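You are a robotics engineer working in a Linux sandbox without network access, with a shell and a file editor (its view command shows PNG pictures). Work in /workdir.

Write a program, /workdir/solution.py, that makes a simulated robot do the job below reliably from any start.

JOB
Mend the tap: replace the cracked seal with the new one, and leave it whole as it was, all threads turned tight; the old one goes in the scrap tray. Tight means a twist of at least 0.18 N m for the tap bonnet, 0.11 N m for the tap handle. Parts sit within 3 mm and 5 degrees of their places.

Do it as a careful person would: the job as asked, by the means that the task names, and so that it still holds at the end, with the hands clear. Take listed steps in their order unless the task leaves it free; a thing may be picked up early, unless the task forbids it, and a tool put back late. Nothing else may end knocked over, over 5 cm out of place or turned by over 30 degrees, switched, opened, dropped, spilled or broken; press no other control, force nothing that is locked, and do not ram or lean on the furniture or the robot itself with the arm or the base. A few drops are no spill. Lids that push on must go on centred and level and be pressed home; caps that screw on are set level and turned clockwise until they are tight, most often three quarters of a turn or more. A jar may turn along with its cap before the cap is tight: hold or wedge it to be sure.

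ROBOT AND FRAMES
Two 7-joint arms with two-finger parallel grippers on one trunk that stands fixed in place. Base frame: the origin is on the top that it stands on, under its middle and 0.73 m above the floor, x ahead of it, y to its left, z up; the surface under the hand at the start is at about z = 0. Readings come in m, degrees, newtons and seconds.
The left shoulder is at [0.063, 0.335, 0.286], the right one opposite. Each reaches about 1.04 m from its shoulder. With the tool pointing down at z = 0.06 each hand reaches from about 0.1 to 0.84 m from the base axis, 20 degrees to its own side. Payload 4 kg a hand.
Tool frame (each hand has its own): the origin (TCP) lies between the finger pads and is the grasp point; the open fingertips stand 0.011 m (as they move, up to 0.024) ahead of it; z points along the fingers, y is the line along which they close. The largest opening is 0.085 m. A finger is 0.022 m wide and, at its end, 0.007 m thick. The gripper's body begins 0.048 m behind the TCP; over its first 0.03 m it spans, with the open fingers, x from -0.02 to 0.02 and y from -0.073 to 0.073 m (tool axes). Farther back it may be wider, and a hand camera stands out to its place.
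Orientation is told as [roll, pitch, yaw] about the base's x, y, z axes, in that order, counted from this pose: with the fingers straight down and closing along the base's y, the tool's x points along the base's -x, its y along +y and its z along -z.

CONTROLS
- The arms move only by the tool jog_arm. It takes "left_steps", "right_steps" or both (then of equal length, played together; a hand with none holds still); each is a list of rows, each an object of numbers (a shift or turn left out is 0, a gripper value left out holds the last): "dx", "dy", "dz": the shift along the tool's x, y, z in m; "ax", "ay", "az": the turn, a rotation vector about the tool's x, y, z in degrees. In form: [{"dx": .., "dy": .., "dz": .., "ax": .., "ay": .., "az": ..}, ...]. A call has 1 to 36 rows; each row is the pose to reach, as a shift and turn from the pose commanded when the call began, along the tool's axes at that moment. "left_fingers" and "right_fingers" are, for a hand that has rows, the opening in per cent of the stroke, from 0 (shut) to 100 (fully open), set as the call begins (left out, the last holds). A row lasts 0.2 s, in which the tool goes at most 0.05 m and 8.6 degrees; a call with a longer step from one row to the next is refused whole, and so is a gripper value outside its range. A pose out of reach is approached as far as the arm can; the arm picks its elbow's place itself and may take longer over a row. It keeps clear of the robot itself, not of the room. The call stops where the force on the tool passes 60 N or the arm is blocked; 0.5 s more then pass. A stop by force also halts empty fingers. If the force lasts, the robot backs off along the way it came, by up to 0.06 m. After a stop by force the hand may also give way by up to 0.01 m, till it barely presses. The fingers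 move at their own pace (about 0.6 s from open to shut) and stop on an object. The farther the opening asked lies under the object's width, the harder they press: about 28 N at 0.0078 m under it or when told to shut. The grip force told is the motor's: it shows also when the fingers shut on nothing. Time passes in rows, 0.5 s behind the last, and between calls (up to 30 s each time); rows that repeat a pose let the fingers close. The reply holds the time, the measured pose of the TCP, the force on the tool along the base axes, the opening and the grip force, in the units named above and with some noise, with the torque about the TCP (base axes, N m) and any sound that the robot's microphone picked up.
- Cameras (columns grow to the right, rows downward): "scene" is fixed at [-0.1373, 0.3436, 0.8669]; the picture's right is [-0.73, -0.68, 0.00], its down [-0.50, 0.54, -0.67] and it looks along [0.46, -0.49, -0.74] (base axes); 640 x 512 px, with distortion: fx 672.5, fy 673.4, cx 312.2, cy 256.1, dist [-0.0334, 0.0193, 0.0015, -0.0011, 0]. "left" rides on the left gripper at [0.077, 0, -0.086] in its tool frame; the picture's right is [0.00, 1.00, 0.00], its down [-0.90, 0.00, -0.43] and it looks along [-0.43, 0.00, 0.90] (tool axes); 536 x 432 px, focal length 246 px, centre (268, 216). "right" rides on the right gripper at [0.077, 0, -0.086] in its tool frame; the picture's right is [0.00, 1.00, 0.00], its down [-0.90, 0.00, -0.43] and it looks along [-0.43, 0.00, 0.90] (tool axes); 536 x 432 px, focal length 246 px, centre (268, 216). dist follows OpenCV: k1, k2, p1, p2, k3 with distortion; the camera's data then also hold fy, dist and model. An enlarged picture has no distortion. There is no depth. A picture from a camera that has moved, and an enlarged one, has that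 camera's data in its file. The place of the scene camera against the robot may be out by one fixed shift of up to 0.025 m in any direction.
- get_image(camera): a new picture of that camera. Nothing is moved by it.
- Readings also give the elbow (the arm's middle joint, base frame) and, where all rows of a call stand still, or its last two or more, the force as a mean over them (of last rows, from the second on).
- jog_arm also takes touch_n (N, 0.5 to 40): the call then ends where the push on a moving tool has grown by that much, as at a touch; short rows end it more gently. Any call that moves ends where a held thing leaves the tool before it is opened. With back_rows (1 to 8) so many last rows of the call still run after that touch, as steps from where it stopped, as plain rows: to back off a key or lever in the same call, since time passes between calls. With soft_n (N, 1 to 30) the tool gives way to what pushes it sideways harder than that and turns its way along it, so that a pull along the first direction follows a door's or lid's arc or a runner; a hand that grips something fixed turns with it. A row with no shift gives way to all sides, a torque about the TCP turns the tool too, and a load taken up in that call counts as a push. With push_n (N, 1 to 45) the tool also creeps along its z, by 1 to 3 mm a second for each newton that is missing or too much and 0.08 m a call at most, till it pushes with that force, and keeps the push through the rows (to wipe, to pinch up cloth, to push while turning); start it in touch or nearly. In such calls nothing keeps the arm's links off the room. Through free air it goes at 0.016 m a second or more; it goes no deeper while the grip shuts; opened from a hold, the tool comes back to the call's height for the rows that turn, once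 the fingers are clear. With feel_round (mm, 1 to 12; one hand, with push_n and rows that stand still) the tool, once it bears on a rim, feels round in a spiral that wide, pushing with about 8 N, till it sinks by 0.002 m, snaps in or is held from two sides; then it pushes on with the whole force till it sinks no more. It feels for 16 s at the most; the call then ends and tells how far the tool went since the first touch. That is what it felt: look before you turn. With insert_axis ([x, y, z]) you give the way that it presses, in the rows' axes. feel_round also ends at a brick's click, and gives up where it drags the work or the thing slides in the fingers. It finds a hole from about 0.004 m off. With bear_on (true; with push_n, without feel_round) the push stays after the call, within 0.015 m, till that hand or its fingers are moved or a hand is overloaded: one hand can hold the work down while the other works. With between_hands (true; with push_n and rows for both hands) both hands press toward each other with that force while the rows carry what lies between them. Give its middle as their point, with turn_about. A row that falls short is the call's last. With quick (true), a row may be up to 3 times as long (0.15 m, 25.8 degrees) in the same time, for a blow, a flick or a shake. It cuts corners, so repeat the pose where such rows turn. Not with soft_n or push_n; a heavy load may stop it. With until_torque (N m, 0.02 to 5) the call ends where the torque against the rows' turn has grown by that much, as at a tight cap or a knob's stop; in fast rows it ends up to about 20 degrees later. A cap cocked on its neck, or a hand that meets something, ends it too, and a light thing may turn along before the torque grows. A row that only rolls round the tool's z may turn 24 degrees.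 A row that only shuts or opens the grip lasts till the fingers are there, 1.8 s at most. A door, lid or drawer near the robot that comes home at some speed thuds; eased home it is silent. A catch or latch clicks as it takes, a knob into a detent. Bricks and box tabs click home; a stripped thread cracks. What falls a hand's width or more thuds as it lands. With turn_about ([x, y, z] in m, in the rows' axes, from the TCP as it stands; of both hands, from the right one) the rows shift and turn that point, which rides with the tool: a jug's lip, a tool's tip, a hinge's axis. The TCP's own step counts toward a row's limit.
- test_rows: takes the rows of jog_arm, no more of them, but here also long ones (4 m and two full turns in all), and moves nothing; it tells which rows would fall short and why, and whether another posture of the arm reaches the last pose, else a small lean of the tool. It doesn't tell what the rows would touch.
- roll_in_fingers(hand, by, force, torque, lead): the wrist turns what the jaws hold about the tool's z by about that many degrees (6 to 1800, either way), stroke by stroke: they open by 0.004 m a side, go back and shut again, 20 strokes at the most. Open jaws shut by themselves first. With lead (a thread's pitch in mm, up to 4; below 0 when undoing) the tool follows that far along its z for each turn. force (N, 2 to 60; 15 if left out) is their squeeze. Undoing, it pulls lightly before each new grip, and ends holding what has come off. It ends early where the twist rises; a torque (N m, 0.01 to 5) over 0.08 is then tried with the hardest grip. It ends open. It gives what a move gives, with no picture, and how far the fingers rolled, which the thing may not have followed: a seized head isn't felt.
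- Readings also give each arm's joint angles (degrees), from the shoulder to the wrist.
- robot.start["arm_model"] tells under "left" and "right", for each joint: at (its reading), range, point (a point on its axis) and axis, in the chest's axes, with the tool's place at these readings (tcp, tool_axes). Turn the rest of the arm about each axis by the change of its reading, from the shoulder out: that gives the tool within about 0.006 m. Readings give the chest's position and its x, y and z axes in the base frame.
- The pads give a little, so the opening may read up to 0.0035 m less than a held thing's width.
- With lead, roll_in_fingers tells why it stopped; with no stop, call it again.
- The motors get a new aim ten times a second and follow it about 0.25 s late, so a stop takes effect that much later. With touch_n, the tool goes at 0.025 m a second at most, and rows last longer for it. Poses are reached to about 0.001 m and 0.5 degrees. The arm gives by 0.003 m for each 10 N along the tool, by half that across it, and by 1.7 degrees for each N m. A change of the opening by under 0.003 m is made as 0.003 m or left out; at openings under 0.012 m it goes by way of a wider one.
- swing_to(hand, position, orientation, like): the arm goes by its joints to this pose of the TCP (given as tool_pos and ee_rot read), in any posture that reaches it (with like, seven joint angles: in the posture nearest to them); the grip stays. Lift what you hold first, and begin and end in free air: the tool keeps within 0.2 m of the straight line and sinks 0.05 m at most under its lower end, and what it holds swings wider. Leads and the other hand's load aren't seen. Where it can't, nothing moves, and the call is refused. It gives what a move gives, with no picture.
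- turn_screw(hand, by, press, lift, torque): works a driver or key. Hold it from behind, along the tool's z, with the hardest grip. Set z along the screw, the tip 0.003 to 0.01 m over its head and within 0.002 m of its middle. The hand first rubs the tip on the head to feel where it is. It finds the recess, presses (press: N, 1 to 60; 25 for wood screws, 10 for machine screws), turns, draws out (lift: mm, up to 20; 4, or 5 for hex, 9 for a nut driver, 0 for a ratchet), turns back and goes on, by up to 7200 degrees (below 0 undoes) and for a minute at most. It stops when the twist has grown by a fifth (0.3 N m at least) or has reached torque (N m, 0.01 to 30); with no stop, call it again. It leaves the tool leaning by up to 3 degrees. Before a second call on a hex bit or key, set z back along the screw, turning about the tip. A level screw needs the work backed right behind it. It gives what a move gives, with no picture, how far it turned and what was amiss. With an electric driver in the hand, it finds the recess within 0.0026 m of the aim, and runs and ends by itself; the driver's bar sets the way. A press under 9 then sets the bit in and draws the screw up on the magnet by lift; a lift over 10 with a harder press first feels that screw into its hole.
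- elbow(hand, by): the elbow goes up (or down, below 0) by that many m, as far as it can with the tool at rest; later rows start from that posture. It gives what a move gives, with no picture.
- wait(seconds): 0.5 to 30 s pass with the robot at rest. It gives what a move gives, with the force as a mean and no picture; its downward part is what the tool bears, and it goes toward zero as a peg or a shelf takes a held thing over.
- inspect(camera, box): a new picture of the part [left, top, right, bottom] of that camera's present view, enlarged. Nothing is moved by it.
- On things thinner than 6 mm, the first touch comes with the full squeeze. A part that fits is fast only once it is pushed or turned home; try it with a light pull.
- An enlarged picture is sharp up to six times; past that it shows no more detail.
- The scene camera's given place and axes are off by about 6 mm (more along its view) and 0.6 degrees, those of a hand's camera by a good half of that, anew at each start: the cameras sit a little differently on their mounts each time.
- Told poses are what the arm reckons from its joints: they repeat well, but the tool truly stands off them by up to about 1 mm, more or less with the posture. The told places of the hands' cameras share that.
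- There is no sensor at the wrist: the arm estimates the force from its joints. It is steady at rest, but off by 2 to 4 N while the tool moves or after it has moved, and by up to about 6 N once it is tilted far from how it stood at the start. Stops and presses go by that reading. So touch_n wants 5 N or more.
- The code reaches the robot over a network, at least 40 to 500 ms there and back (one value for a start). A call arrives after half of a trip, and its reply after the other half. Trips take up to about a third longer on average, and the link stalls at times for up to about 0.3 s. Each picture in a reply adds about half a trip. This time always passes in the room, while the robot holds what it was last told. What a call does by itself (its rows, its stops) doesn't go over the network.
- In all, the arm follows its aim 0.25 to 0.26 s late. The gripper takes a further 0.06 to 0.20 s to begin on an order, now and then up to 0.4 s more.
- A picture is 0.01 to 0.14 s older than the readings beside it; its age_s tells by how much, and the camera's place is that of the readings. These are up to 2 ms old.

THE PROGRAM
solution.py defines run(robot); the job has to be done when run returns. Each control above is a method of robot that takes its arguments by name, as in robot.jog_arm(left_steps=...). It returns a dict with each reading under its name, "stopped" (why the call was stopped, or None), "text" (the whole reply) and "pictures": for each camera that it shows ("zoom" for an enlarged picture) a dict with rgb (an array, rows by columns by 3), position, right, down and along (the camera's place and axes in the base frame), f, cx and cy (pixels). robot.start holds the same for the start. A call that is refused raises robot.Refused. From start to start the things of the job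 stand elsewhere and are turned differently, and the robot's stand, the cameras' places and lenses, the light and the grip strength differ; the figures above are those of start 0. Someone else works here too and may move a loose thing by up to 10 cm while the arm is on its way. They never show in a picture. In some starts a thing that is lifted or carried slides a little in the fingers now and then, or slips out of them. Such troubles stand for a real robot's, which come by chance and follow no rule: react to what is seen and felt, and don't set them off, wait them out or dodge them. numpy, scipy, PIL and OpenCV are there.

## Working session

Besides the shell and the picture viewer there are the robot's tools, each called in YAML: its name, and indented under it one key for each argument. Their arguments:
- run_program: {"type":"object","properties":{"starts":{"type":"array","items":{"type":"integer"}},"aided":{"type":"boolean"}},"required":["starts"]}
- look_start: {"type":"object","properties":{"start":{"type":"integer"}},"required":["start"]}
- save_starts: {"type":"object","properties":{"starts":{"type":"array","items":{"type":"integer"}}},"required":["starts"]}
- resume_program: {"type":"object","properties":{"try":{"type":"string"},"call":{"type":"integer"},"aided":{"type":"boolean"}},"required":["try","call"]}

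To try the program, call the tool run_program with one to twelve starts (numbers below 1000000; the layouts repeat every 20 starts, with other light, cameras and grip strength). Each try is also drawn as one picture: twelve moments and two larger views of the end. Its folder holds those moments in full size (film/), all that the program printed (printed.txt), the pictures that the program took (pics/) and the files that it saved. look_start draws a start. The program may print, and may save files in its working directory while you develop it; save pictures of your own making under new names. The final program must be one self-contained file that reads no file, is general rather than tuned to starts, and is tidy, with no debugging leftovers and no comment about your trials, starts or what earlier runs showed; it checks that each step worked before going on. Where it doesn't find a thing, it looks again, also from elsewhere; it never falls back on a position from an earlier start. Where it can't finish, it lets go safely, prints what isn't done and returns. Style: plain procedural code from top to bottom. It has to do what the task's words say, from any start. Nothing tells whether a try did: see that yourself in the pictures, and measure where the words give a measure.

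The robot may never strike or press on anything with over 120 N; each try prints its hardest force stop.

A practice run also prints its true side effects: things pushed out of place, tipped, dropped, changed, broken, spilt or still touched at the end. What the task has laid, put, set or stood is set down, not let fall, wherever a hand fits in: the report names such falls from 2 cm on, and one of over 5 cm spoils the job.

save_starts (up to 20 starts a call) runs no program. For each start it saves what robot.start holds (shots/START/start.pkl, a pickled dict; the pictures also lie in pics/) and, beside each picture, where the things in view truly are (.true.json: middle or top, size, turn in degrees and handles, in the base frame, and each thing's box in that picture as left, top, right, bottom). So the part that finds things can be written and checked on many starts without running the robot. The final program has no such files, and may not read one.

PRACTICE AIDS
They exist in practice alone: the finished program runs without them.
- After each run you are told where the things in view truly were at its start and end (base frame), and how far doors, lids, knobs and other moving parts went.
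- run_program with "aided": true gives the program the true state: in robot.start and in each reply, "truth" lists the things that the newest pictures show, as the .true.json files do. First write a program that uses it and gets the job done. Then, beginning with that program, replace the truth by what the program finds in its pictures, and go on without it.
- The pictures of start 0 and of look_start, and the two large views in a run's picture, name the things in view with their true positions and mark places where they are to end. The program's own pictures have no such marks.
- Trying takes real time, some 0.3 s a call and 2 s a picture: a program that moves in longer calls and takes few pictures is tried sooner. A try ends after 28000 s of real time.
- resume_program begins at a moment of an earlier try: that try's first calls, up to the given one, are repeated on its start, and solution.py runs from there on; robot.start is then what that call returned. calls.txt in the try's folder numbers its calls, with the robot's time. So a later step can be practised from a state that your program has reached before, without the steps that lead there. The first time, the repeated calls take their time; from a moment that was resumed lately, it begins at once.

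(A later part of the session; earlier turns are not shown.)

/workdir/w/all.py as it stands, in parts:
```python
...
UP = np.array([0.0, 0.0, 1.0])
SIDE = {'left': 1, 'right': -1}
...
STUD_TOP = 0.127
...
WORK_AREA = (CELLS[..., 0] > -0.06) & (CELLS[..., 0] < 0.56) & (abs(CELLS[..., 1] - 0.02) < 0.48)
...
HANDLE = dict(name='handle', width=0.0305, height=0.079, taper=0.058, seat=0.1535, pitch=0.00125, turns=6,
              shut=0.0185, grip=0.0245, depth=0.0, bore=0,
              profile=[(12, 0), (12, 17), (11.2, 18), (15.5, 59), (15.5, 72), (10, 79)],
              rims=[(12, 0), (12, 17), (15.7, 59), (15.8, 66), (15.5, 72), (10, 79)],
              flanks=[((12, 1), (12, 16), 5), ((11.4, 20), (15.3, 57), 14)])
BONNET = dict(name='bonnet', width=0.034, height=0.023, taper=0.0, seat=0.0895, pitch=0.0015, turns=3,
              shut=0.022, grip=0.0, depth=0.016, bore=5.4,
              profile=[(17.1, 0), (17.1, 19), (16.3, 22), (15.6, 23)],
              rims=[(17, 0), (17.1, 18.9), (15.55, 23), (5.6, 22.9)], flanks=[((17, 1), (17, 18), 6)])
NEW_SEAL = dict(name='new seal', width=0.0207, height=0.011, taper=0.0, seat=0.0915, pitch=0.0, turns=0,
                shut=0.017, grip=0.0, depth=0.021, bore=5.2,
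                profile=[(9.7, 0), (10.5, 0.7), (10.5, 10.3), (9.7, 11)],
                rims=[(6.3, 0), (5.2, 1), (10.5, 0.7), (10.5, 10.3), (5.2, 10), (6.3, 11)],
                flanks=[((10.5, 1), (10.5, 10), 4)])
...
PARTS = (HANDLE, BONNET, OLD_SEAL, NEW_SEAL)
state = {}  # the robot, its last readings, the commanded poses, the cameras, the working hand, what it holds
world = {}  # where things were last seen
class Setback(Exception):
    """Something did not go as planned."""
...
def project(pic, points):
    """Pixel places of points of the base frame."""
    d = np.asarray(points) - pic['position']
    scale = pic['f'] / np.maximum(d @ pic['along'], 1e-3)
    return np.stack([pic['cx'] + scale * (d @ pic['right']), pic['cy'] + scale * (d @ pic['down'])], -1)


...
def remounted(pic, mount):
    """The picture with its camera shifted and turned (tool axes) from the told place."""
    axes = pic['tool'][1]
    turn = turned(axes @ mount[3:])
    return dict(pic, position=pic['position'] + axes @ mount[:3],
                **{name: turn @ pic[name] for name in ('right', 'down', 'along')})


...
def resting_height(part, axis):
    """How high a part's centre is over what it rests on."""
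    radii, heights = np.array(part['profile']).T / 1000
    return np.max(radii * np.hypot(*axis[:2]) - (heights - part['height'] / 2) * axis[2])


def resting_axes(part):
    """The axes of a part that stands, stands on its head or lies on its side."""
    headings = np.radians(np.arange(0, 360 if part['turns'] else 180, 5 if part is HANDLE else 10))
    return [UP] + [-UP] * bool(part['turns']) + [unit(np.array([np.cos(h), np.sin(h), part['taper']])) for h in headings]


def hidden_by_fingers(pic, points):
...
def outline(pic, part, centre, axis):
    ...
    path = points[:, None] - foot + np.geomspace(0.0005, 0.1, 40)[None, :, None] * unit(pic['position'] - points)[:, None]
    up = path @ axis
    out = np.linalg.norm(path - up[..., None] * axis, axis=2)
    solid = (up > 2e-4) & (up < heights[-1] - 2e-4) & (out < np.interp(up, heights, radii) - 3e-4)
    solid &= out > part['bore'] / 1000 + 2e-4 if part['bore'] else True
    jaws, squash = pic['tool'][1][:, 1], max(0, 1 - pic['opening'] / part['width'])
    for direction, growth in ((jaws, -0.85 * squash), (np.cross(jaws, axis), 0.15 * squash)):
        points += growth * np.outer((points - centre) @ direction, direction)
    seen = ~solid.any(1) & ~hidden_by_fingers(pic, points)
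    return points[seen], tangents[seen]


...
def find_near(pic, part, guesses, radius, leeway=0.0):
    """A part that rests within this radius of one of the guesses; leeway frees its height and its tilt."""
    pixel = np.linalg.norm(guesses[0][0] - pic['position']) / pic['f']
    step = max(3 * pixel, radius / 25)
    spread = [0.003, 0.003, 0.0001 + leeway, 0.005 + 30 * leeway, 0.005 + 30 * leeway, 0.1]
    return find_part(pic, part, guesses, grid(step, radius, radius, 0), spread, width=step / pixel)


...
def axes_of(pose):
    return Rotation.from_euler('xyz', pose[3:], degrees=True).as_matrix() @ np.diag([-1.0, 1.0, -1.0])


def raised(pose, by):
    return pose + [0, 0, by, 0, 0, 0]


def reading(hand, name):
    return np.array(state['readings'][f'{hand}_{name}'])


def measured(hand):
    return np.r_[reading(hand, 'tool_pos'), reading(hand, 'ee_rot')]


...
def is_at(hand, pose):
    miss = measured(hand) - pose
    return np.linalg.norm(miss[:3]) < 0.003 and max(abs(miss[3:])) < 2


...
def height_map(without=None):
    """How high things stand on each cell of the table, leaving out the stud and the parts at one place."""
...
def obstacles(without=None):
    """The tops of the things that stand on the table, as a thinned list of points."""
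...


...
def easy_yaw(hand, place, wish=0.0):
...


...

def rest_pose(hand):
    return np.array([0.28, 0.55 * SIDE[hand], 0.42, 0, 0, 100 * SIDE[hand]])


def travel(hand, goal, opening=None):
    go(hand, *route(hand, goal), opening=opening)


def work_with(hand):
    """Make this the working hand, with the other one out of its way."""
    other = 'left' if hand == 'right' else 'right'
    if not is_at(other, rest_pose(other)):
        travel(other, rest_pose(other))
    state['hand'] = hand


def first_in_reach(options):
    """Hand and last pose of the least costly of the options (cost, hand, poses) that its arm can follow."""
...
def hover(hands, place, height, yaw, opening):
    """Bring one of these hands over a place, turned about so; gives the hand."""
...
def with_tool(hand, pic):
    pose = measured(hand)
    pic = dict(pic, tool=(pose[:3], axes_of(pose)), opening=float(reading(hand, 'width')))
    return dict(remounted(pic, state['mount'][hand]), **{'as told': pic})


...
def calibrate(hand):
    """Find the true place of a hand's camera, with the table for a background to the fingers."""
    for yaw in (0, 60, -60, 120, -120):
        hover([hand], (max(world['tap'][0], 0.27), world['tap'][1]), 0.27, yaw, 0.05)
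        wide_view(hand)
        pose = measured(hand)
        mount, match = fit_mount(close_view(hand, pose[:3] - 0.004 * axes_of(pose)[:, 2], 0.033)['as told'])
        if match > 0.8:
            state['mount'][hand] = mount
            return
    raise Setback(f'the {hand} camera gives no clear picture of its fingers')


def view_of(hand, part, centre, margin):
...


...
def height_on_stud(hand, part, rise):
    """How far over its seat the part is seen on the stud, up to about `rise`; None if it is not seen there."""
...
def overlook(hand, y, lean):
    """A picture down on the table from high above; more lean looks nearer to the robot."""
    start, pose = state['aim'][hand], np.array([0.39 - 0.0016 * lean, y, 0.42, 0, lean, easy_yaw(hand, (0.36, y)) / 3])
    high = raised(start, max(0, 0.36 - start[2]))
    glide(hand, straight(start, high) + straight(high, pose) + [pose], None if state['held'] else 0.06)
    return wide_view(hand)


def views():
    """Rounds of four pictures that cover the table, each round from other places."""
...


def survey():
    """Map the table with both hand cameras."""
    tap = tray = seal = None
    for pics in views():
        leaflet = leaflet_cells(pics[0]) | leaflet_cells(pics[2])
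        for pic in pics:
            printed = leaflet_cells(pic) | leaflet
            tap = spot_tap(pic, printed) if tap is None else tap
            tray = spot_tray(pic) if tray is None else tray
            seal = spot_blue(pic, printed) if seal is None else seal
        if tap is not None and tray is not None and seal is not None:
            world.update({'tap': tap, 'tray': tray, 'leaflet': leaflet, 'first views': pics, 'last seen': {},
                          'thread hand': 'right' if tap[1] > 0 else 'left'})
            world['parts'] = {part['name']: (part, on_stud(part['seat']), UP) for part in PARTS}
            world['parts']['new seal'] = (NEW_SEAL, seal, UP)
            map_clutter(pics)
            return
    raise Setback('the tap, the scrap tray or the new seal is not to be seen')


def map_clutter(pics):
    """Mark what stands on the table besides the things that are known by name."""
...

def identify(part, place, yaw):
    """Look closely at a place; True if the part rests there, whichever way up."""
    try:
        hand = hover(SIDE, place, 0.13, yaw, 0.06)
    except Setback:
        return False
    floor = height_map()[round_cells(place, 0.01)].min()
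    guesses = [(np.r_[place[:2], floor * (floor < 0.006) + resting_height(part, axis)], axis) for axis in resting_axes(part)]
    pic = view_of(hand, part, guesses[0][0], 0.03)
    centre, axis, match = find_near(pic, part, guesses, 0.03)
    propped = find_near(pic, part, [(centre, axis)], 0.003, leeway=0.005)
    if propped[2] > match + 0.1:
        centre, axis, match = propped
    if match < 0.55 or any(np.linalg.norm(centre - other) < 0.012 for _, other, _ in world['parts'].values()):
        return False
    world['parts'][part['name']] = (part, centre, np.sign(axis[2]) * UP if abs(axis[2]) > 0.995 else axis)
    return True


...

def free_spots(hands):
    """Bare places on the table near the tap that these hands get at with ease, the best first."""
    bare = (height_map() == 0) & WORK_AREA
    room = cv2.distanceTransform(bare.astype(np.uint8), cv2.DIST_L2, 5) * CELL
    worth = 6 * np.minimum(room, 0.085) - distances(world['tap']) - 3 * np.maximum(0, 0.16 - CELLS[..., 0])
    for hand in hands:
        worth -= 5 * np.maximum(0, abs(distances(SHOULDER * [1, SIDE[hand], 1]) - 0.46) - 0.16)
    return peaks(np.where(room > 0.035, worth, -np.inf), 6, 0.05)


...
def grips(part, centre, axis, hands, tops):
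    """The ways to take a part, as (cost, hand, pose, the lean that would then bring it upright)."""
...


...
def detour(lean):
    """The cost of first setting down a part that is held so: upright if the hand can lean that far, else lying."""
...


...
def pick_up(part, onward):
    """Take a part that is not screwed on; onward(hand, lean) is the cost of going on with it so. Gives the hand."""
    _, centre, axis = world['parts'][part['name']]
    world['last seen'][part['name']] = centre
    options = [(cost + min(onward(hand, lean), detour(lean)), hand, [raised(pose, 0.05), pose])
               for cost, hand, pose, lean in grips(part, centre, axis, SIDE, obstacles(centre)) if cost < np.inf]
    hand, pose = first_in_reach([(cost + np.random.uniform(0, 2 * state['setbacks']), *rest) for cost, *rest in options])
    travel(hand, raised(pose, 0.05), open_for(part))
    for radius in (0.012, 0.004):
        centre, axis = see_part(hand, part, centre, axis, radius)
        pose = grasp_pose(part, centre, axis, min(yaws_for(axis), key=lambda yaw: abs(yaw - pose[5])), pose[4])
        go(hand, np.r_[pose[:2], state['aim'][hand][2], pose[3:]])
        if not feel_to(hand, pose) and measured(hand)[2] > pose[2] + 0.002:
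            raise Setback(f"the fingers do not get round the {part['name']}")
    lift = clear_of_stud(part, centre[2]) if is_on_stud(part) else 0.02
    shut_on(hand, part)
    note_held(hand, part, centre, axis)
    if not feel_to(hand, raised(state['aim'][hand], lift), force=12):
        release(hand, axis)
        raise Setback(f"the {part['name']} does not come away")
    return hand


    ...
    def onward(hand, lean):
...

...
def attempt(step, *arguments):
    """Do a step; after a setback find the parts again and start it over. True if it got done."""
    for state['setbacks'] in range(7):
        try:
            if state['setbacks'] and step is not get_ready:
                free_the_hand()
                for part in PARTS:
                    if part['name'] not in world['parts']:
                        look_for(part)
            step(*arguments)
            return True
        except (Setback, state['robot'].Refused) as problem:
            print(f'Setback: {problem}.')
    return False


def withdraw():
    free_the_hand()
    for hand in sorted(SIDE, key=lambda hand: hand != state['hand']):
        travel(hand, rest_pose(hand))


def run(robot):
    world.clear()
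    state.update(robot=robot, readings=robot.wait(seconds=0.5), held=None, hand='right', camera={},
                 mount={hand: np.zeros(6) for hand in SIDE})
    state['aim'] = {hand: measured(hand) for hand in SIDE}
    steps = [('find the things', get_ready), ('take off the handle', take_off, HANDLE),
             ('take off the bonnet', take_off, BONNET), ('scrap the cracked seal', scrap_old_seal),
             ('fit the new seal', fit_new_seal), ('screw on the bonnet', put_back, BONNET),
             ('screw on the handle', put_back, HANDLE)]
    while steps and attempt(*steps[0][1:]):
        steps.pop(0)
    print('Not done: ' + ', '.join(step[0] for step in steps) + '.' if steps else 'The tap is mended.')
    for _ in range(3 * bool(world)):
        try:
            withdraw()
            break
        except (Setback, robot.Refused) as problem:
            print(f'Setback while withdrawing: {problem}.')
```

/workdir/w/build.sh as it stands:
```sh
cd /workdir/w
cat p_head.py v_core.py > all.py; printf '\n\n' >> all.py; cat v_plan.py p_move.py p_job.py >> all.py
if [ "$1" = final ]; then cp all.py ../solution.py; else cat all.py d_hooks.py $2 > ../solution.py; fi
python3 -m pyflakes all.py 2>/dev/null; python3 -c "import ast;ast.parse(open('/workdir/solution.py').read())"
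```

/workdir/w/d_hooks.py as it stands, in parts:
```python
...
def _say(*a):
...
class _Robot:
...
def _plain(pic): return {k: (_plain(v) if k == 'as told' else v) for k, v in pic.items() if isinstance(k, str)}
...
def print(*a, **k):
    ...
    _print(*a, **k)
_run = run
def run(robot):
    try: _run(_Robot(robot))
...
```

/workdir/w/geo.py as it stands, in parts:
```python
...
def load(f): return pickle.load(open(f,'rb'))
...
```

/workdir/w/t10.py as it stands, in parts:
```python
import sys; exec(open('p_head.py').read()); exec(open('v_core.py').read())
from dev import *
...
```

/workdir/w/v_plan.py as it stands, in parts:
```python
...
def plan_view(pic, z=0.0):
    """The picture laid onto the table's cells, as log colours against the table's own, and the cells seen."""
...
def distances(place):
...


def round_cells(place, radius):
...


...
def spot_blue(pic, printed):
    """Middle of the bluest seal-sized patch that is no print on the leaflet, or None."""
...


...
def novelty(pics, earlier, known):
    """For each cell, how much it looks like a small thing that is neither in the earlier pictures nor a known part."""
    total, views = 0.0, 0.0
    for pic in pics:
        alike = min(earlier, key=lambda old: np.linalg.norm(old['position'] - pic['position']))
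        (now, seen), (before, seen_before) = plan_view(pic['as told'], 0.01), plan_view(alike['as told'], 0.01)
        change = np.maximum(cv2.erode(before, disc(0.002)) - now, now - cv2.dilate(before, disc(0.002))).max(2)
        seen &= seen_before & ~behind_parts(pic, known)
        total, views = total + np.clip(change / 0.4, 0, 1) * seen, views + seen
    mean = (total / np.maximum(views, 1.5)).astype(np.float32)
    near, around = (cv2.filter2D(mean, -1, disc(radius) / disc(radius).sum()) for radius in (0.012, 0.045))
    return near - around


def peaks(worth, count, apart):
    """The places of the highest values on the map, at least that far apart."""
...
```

View /workdir/w/m.png

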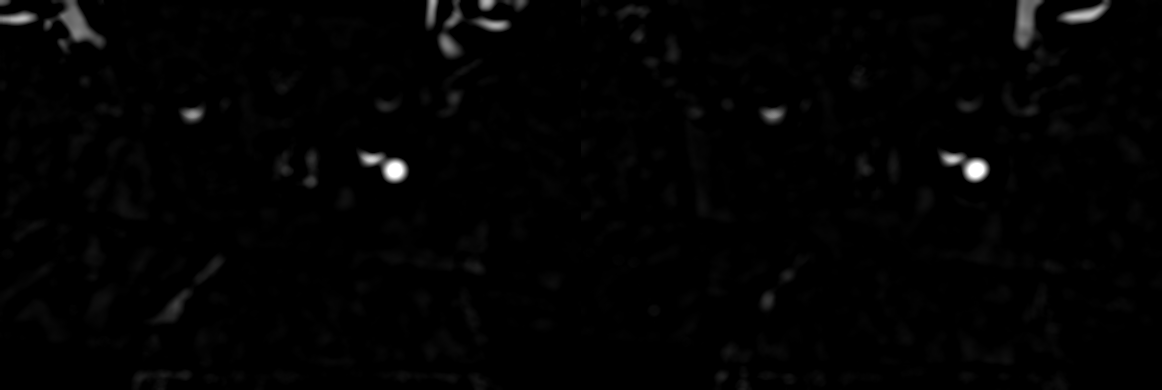

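```bash
cd /workdir/w; python3 - <<'EOF'
def sub(f, old, new, count=1):
    s=open(f).read(); assert s.count(old)>=1, (f, old); open(f,'w').write(s.replace(old,new,count))
sub('v_plan.py', "plan_view(pic['as told'], 0.01), plan_view(alike['as told'], 0.01)", "plan_view(pic, 0.01), plan_view(alike, 0.01)")
sub('v_plan.py', "    return near - around\n", "    return (near - around) * WORK_AREA\n")
sub('p_head.py', "YAWS = ", "PARKED = [-45, 0, 0, 77, 0, 101, 125]  # joint angles of a waiting arm\nYAWS = ")
sub('p_move.py', '''def rest_pose(hand):
    return np.array([0.28, 0.55 * SIDE[hand], 0.42, 0, 0, 100 * SIDE[hand]])


''', '')
sub('p_move.py', '''def work_with(hand):
    """Make this the working hand, with the other one out of its way."""
    other = 'left' if hand == 'right' else 'right'
    if not is_at(other, rest_pose(other)):
        travel(other, rest_pose(other))
''', '''def park(hand):
    """Take an arm to its own side, with the elbow straight up."""
    pose = np.array([0.28, 0.55 * SIDE[hand], 0.42, 0, 0, 100 * SIDE[hand]])
    if not is_at(hand, pose):
        travel(hand, pose)
    if max(abs(reading(hand, 'joint angles') - PARKED)) > 15:
        state['readings'] = state['robot'].swing_to(hand=hand, position=pose[:3].tolist(), orientation=pose[3:].tolist(),
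                                                    like=PARKED)
        state['aim'][hand] = measured(hand)


def work_with(hand):
    """Make this the working hand, with the other one out of its way."""
    park('left' if hand == 'right' else 'right')
''')
sub('p_move.py', '''    pic = dict(pic, tool=(pose[:3], axes_of(pose)), opening=float(reading(hand, 'width')))
    return dict(remounted(pic, state['mount'][hand]), **{'as told': pic})''', '''    return remounted(dict(pic, tool=(pose[:3], axes_of(pose)), opening=float(reading(hand, 'width'))), state['mount'][hand])''')
sub('p_move.py', "0.033)['as told'])", "0.033))")
sub('p_job.py', "y, 0.42, 0, lean", "y, 0.42 - 0.0015 * lean, 0, lean")
sub('p_job.py', '''    survey()
    for hand in sorted(SIDE, key=lambda hand: hand == world['thread hand']):
        calibrate(hand)
''', '''    """Map the table roughly, find the cameras' true places, and map it again with them."""
    state['mount'] = {hand: np.zeros(6) for hand in SIDE}
    survey()
    for hand in SIDE:
        calibrate(hand)
    park('right')
    survey()
''')
sub('p_job.py', "        travel(hand, rest_pose(hand))", "        park(hand)")
sub('p_job.py', ''', camera={},
                 mount={hand: np.zeros(6) for hand in SIDE})''', ", camera={}, failed=[])")
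sub('p_job.py', "'first views': pics, 'last seen': {},\n", "'last seen': {},\n")
sub('p_job.py', "            map_clutter(pics)\n", "            world['first views'], world['first places'] = pics, list(world['parts'].values())\n            map_clutter(pics)\n")
s=open('p_job.py').read()
a=s.index('def identify'); b=s.index('def free_spots')
s=s[:a]+'''def resting_fit(pic, part, guesses, radius):
    """The best fit of a part near the guesses: on what it rests on, or else propped up on something."""
    fit = find_near(pic, part, guesses, radius)
    propped = find_near(pic, part, [fit[:2]], 0.003, leeway=0.005)
    return propped if propped[2] > fit[2] + 0.1 else fit


def identify(part, place, yaw):
    """Look closely at a place from two sides; True if both show the part resting there, whichever way up."""
    floor = height_map()[round_cells(place, 0.01)].min()
    guesses = [(np.r_[place[:2], floor * (floor < 0.006) + resting_height(part, axis)], axis) for axis in resting_axes(part)]
    pics, fits = [], []
    for _ in range(2):
        try:
            hand = hover(SIDE, place, 0.13, yaw, 0.06)
        except Setback:
            return False
        pics.append(view_of(hand, part, guesses[0][0], 0.03))
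        fits.append(resting_fit(pics[-1], part, guesses, 0.03))
        if max(fit[2] for fit in fits) < 0.4:
            return False
        yaw = max((state['aim'][hand][5] + turn for turn in (-70, 70)), key=lambda other: -abs(other - easy_yaw(hand, place)))
    checks = [find_near(pic, part, [fit[:2]], 0.002) for pic, fit in zip(pics[::-1], fits)]
    match, (centre, axis, _) = max(((min(fit[2], check[2]), fit) for fit, check in zip(fits, checks)), key=lambda pair: pair[0])
    if match < 0.45 or any(np.linalg.norm(centre - other) < 0.012 for _, other, _ in world['parts'].values()):
        return False
    world['parts'][part['name']] = (part, centre, np.sign(axis[2]) * UP if abs(axis[2]) > 0.995 else axis)
    return True


def look_for(part):
    """Find a part that has fallen or been moved: on the stud, or wherever the table looks different."""
    last, hand = world['last seen'].get(part['name'], world['tap']), world['thread hand']
    if np.linalg.norm(last[:2] - world['tap'][:2]) < 0.05:
        hover([hand], world['tap'], max(0.17, part['seat'] + 0.09), 0, 0.05)
        if height_on_stud(hand, part, STUD_TOP + part['height'] / 2 - part['seat']) is not None:
            return
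    for yaw, pics in zip((0, -90, 90), views()):
        world['tray'] = next((tray for tray in map(spot_tray, pics) if tray is not None), world['tray'])
        known = list(world['parts'].values()) + world['first places']
        places = peaks(novelty(pics, world['first views'], known) / (1 + distances(last) / 0.3), 4, 0.03) + [last]
        blue = [spot_blue(pic, world['leaflet']) for pic in pics[:2] if part is NEW_SEAL]
        if any(identify(part, place, yaw) for place in blue + places if place is not None):
            return
    raise Setback(f"the {part['name']} is not to be found")


'''+s[b:]
open('p_job.py','w').write(s)
sub('p_job.py', '''    options = [(cost + min(onward(hand, lean), detour(lean)), hand, [raised(pose, 0.05), pose])
               for cost, hand, pose, lean in grips(part, centre, axis, SIDE, obstacles(centre)) if cost < np.inf]
    hand, pose = first_in_reach([(cost + np.random.uniform(0, 2 * state['setbacks']), *rest) for cost, *rest in options])
''', '''    options = [(cost + min(onward(hand, lean), detour(lean)) + 4 * sum(abs(pose[5] - yaw) < 25 for yaw in state['failed']),
                hand, [raised(pose, 0.05), pose])
               for cost, hand, pose, lean in grips(part, centre, axis, SIDE, obstacles(centre)) if cost < np.inf]
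    hand, pose = first_in_reach(options)
    state['failed'].append(pose[5])
''')
sub('p_job.py', '''        raise Setback(f"the {part['name']} does not come away")
''', '''        raise Setback(f"the {part['name']} does not come away")
    state['failed'].clear()
''')
sub('p_job.py', "for state['setbacks'] in range(7):", "for setbacks in range(7):")
sub('p_job.py', "if state['setbacks'] and step", "if setbacks and step")
sub('v_core.py', '''    seen = ~solid.any(1) & ~hidden_by_fingers(pic, points)
    return points[seen], tangents[seen]
''', '''    seen = np.flatnonzero(~solid.any(1) & ~hidden_by_fingers(pic, points))
    patches = np.round(project(pic, points[seen]) * np.linalg.norm(eye) / pic['f'] / 0.001)
    seen = seen[np.unique(patches, axis=0, return_index=True)[1]]
    return points[seen], tangents[seen]
''')
sub('d_hooks.py', "_run = run\n", '''_attempt = attempt
def attempt(step, *a):
    if 'first views' in world:
        _pk.dump((dict(world, **{'first views': [_plain(p) for p in world['first views']]}), {k: ({h: _plain(c) for h, c in v.items()} if k == 'camera' else v) for k, v in state.items() if k != 'robot'}), open('ck_%d.pkl' % _D['calls'], 'wb'))
    _say('STEP', step.__name__, [x['name'] for x in a])
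    return _attempt(step, *a)
def _restore(robot, path):
    w, s = _pk.load(open(path, 'rb')); named = {p['name']: p for p in PARTS}
    world.update(w); state.update(s, robot=_Robot(robot)); _D['calls'] = int(path.split('ck_')[1][:-4])
    world['parts'] = {n: (named[n], c, a) for n, (_, c, a) in w['parts'].items()}
def _rest(k):
    steps = [(take_off, HANDLE), (take_off, BONNET), (scrap_old_seal,), (fit_new_seal,), (put_back, BONNET), (put_back, HANDLE)][k:]
    while steps and attempt(*steps[0]): steps.pop(0)
    print('The tap: steps left', len(steps)); withdraw()
_run = run
''')
EOF
sh build.sh; cat > lint.py <<'EOF'
import ast,builtins,sys,re
src=open('/workdir/w/all.py').read(); t=ast.parse(src)
names={n.id for n in ast.walk(t) if isinstance(n,ast.Name) and isinstance(n.ctx,ast.Load)}
stored={n.id for n in ast.walk(t) if isinstance(n,ast.Name) and isinstance(n.ctx,ast.Store)}|{n.name for n in ast.walk(t) if isinstance(n,(ast.FunctionDef,ast.ClassDef))}|{a.arg for n in ast.walk(t) if isinstance(n,ast.arguments) for a in n.args+n.kwonlyargs+[x for x in (n.vararg,n.kwarg) if x]}|{(a.asname or a.name) for n in ast.walk(t) if isinstance(n,(ast.Import,ast.ImportFrom)) for a in n.names}|{n.name for n in ast.walk(t) if isinstance(n,ast.ExceptHandler)}
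print('undefined',names-stored-set(dir(builtins)),'unused',stored-names-{'run','_'}, 'long',[i+1 for i,l in enumerate(src.split('\n')) if len(l)>130], 'lines',src.count('\n'))
EOF
sed -i 's/python3 -m pyflakes all.py 2>\/dev\/null/python3 lint.py/' build.sh; sh build.sh; cat t10.py t12.py; python3 t10.py | tail -30
```

```text
undefined set() unused {None} long [793, 1180] lines 1333
import sys; exec(open('p_head.py').read()); exec(open('v_core.py').read())
from dev import *
P={p['name']:p for p in PARTS}; N={'handle':'tap handle','bonnet':'tap bonnet'}
def true(p,name):
    for t in p['truth'] or []:
        if t['name']==N.get(name,name): return t
if __name__=='__main__':
  for f in sorted(glob.glob('../runs/019*/*held_%s.pkl'%sys.argv[1])):
    p=load(f); part=P[p['part']]; c,a,m=find_in_fingers(p,part,*p['guess']); t=true(p,p['part']); o,ax=p['tool']
    print(f[8:24],'%.2f'%m,c*1000,np.degrees(a[:2]),'err',(o+ax@c-t['centre'])*1000 if t else None, 'tilt %.1f vs'%np.degrees(np.arccos((ax@a)[2])),t and t['tilt'])
exec(open('t10.py').read().split('if __name__')[0])
for s in range(21,28):
    d='../runs/019_start%d/'%s
    for name in ('cracked_seal','new_seal','bonnet','handle'):
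        f=sorted(glob.glob(d+'*see_%s.pkl'%name))[0 if name=='cracked_seal' else -1]; p=load(f); g=p['guess'][0]; out=''
        for part in PARTS:
            c0=np.r_[g[:2],part['seat']]
            c,a,m=find_on_stud(p,part,c0,STUD_TOP+part['height']/2-part['seat']); out+=' | %s %.2f %5.1f'%(part['name'][:3],m,(c-c0)[2]*1000)
        print(s,name[:6],out)Traceback (most recent call last):
  File "/workdir/w/t10.py", line 8, in <module>
    for f in sorted(glob.glob('../runs/019*/*held_%s.pkl'%sys.argv[1])):
                                                          ~~~~~~~~^^^
IndexError: list index out of range
```

run_program:
  starts: [14,12,16,17]
  aided: true

```text
start 14: the program ran to its end; ended at 604 s after 316 calls; force stops 0; side effects: none; picture: runs/022_start14/film.png
truly, at the start (base frame, m): new seal middle [0.311, 0.221, 0.006], turned -112.0 degrees; tap bonnet middle [0.17, 0.18, 0.089], turned -90.0 degrees; tap handle middle [0.17, 0.18, 0.154], turned -90.0 degrees; drip scrap top [0.189, -0.107, 0.004], turned -72.0 degrees; leaflet middle [0.481, -0.196, 0.133], turned -87.0 degrees
truly, at the end (base frame, m): new seal middle [0.17, 0.181, 0.091], turned 38.0 degrees; tap bonnet middle [0.17, 0.18, 0.089], turned -104.0 degrees; tap handle middle [0.17, 0.18, 0.154], turned -86.0 degrees; cracked seal middle [0.191, -0.11, 0.01], turned -91.0 degrees; drip scrap top [0.19, -0.109, 0.004], turned -72.0 degrees; tap spares carton middle [0.46, 0.6, 0.028], turned -98.0 degrees
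429 stopped in row 5 (right hand): the torque grew by the amount asked; the commanded pose is now the me []
433 stopped in row 4 (right hand): the torque grew by the amount asked; the commanded pose is now the me []
580 stopped in row 8 (right hand): the torque grew by the amount asked; the commanded pose is now the me []
585 stopped in row 4 (right hand): the torque grew by the amount asked; the commanded pose is now the me []
The tap is mended.

start 12: the program ran to its end; ended at 681 s after 342 calls; force stops 0; side effects: none; picture: runs/022_start12/film.png
truly, at the start (base frame, m): new seal middle [0.102, 0.173, 0.006], turned 116.0 degrees; tap bonnet middle [0.17, 0.13, 0.089], turned -90.0 degrees; tap handle middle [0.17, 0.13, 0.154], turned -90.0 degrees; drip scrap top [0.216, -0.16, 0.004], turned -123.0 degrees; leaflet middle [0.455, -0.241, 0.133], turned -82.0 degrees
truly, at the end (base frame, m): tap bonnet middle [0.17, 0.13, 0.089], turned -107.0 degrees; tap handle middle [0.17, 0.13, 0.154], turned -81.0 degrees; cracked seal middle [0.217, -0.162, 0.01], turned -105.0 degrees; drip scrap top [0.216, -0.161, 0.004], turned -123.0 degrees
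481 stopped in row 5 (right hand): the torque grew by the amount asked; the commanded pose is now the me []
485 stopped in row 4 (right hand): the torque grew by the amount asked; the commanded pose is now the me []
656 stopped in row 8 (right hand): the torque grew by the amount asked; the commanded pose is now the me []
662 stopped in row 4 (right hand): the torque grew by the amount asked; the commanded pose is now the me []
The tap is mended.

start 16: the program ran to its end; ended at 973 s after 477 calls; force stops 0; side effects: none; picture: runs/022_start16/film.png
truly, at the start (base frame, m): new seal middle [0.311, 0.286, 0.006], turned -171.0 degrees; tap bonnet middle [0.17, 0.13, 0.089], turned -90.0 degrees; tap handle middle [0.17, 0.13, 0.154], turned -90.0 degrees; drip scrap top [0.209, -0.21, 0.004], turned -111.0 degrees; tap spares carton middle [0.46, 0.55, 0.028], turned -98.0 degrees; leaflet middle [0.424, -0.154, 0.133], turned -94.0 degrees
truly, at the end (base frame, m): tap bonnet middle [0.17, 0.13, 0.089], turned -109.0 degrees; tap handle middle [0.17, 0.13, 0.154], turned 131.0 degrees; cracked seal middle [0.21, -0.21, 0.01], turned 45.0 degrees; drip scrap top [0.209, -0.211, 0.004], turned -111.0 degrees; tap spares carton middle [0.46, 0.55, 0.028], turned -98.0 degrees
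512 stopped in row 5 (right hand): the torque grew by the amount asked; the commanded pose is now the me []
517 stopped in row 5 (right hand): the torque grew by the amount asked; the commanded pose is now the me []
541 stopped in row 6 (right hand): the held thing left the tool; the commanded pose is now the measured  ['heard: thud']
Setback: the handle has slipped out of the fingers.
734 stopped in row 5 (right hand): the torque grew by the amount asked; the commanded pose is now the me []
741 stopped in row 10 (right hand): the torque grew by the amount asked; the commanded pose is now the m []
Setback: the handle is not at its seat.
946 stopped in row 8 (right hand): the torque grew by the amount asked; the commanded pose is now the me []
952 stopped in row 4 (right hand): the torque grew by the amount asked; the commanded pose is now the me []
The tap is mended.

start 17: the program ran to its end; ended at 732 s after 360 calls; force stops 0; side effects: none; picture: runs/022_start17/film.png
truly, at the start (base frame, m): new seal middle [0.138, 0.263, 0.006], turned 29.0 degrees; tap bonnet middle [0.22, 0.18, 0.089], turned -90.0 degrees; tap handle middle [0.22, 0.18, 0.154], turned -90.0 degrees; drip scrap top [0.246, -0.161, 0.004], turned -70.0 degrees; leaflet middle [0.479, -0.09, 0.133], turned -98.0 degrees; tap spares carton middle [0.51, 0.6, 0.028], turned -98.0 degrees; handle rest middle [0.241, 0.014, 0.017], turned -101.0 degrees
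truly, at the end (base frame, m): tap bonnet middle [0.22, 0.18, 0.089], turned 3.0 degrees; tap handle middle [0.22, 0.18, 0.154], turned -80.0 degrees; cracked seal middle [0.247, -0.161, 0.01], turned -90.0 degrees; drip scrap top [0.246, -0.161, 0.004], turned -70.0 degrees
546 stopped in row 4 (right hand): the torque grew by the amount asked; the commanded pose is now the me []
550 stopped in row 5 (right hand): the torque grew by the amount asked; the commanded pose is now the me []
712 stopped in row 8 (right hand): the torque grew by the amount asked; the commanded pose is now the me []
717 stopped in row 4 (right hand): the torque grew by the amount asked; the commanded pose is now the me []
The tap is mended.
```

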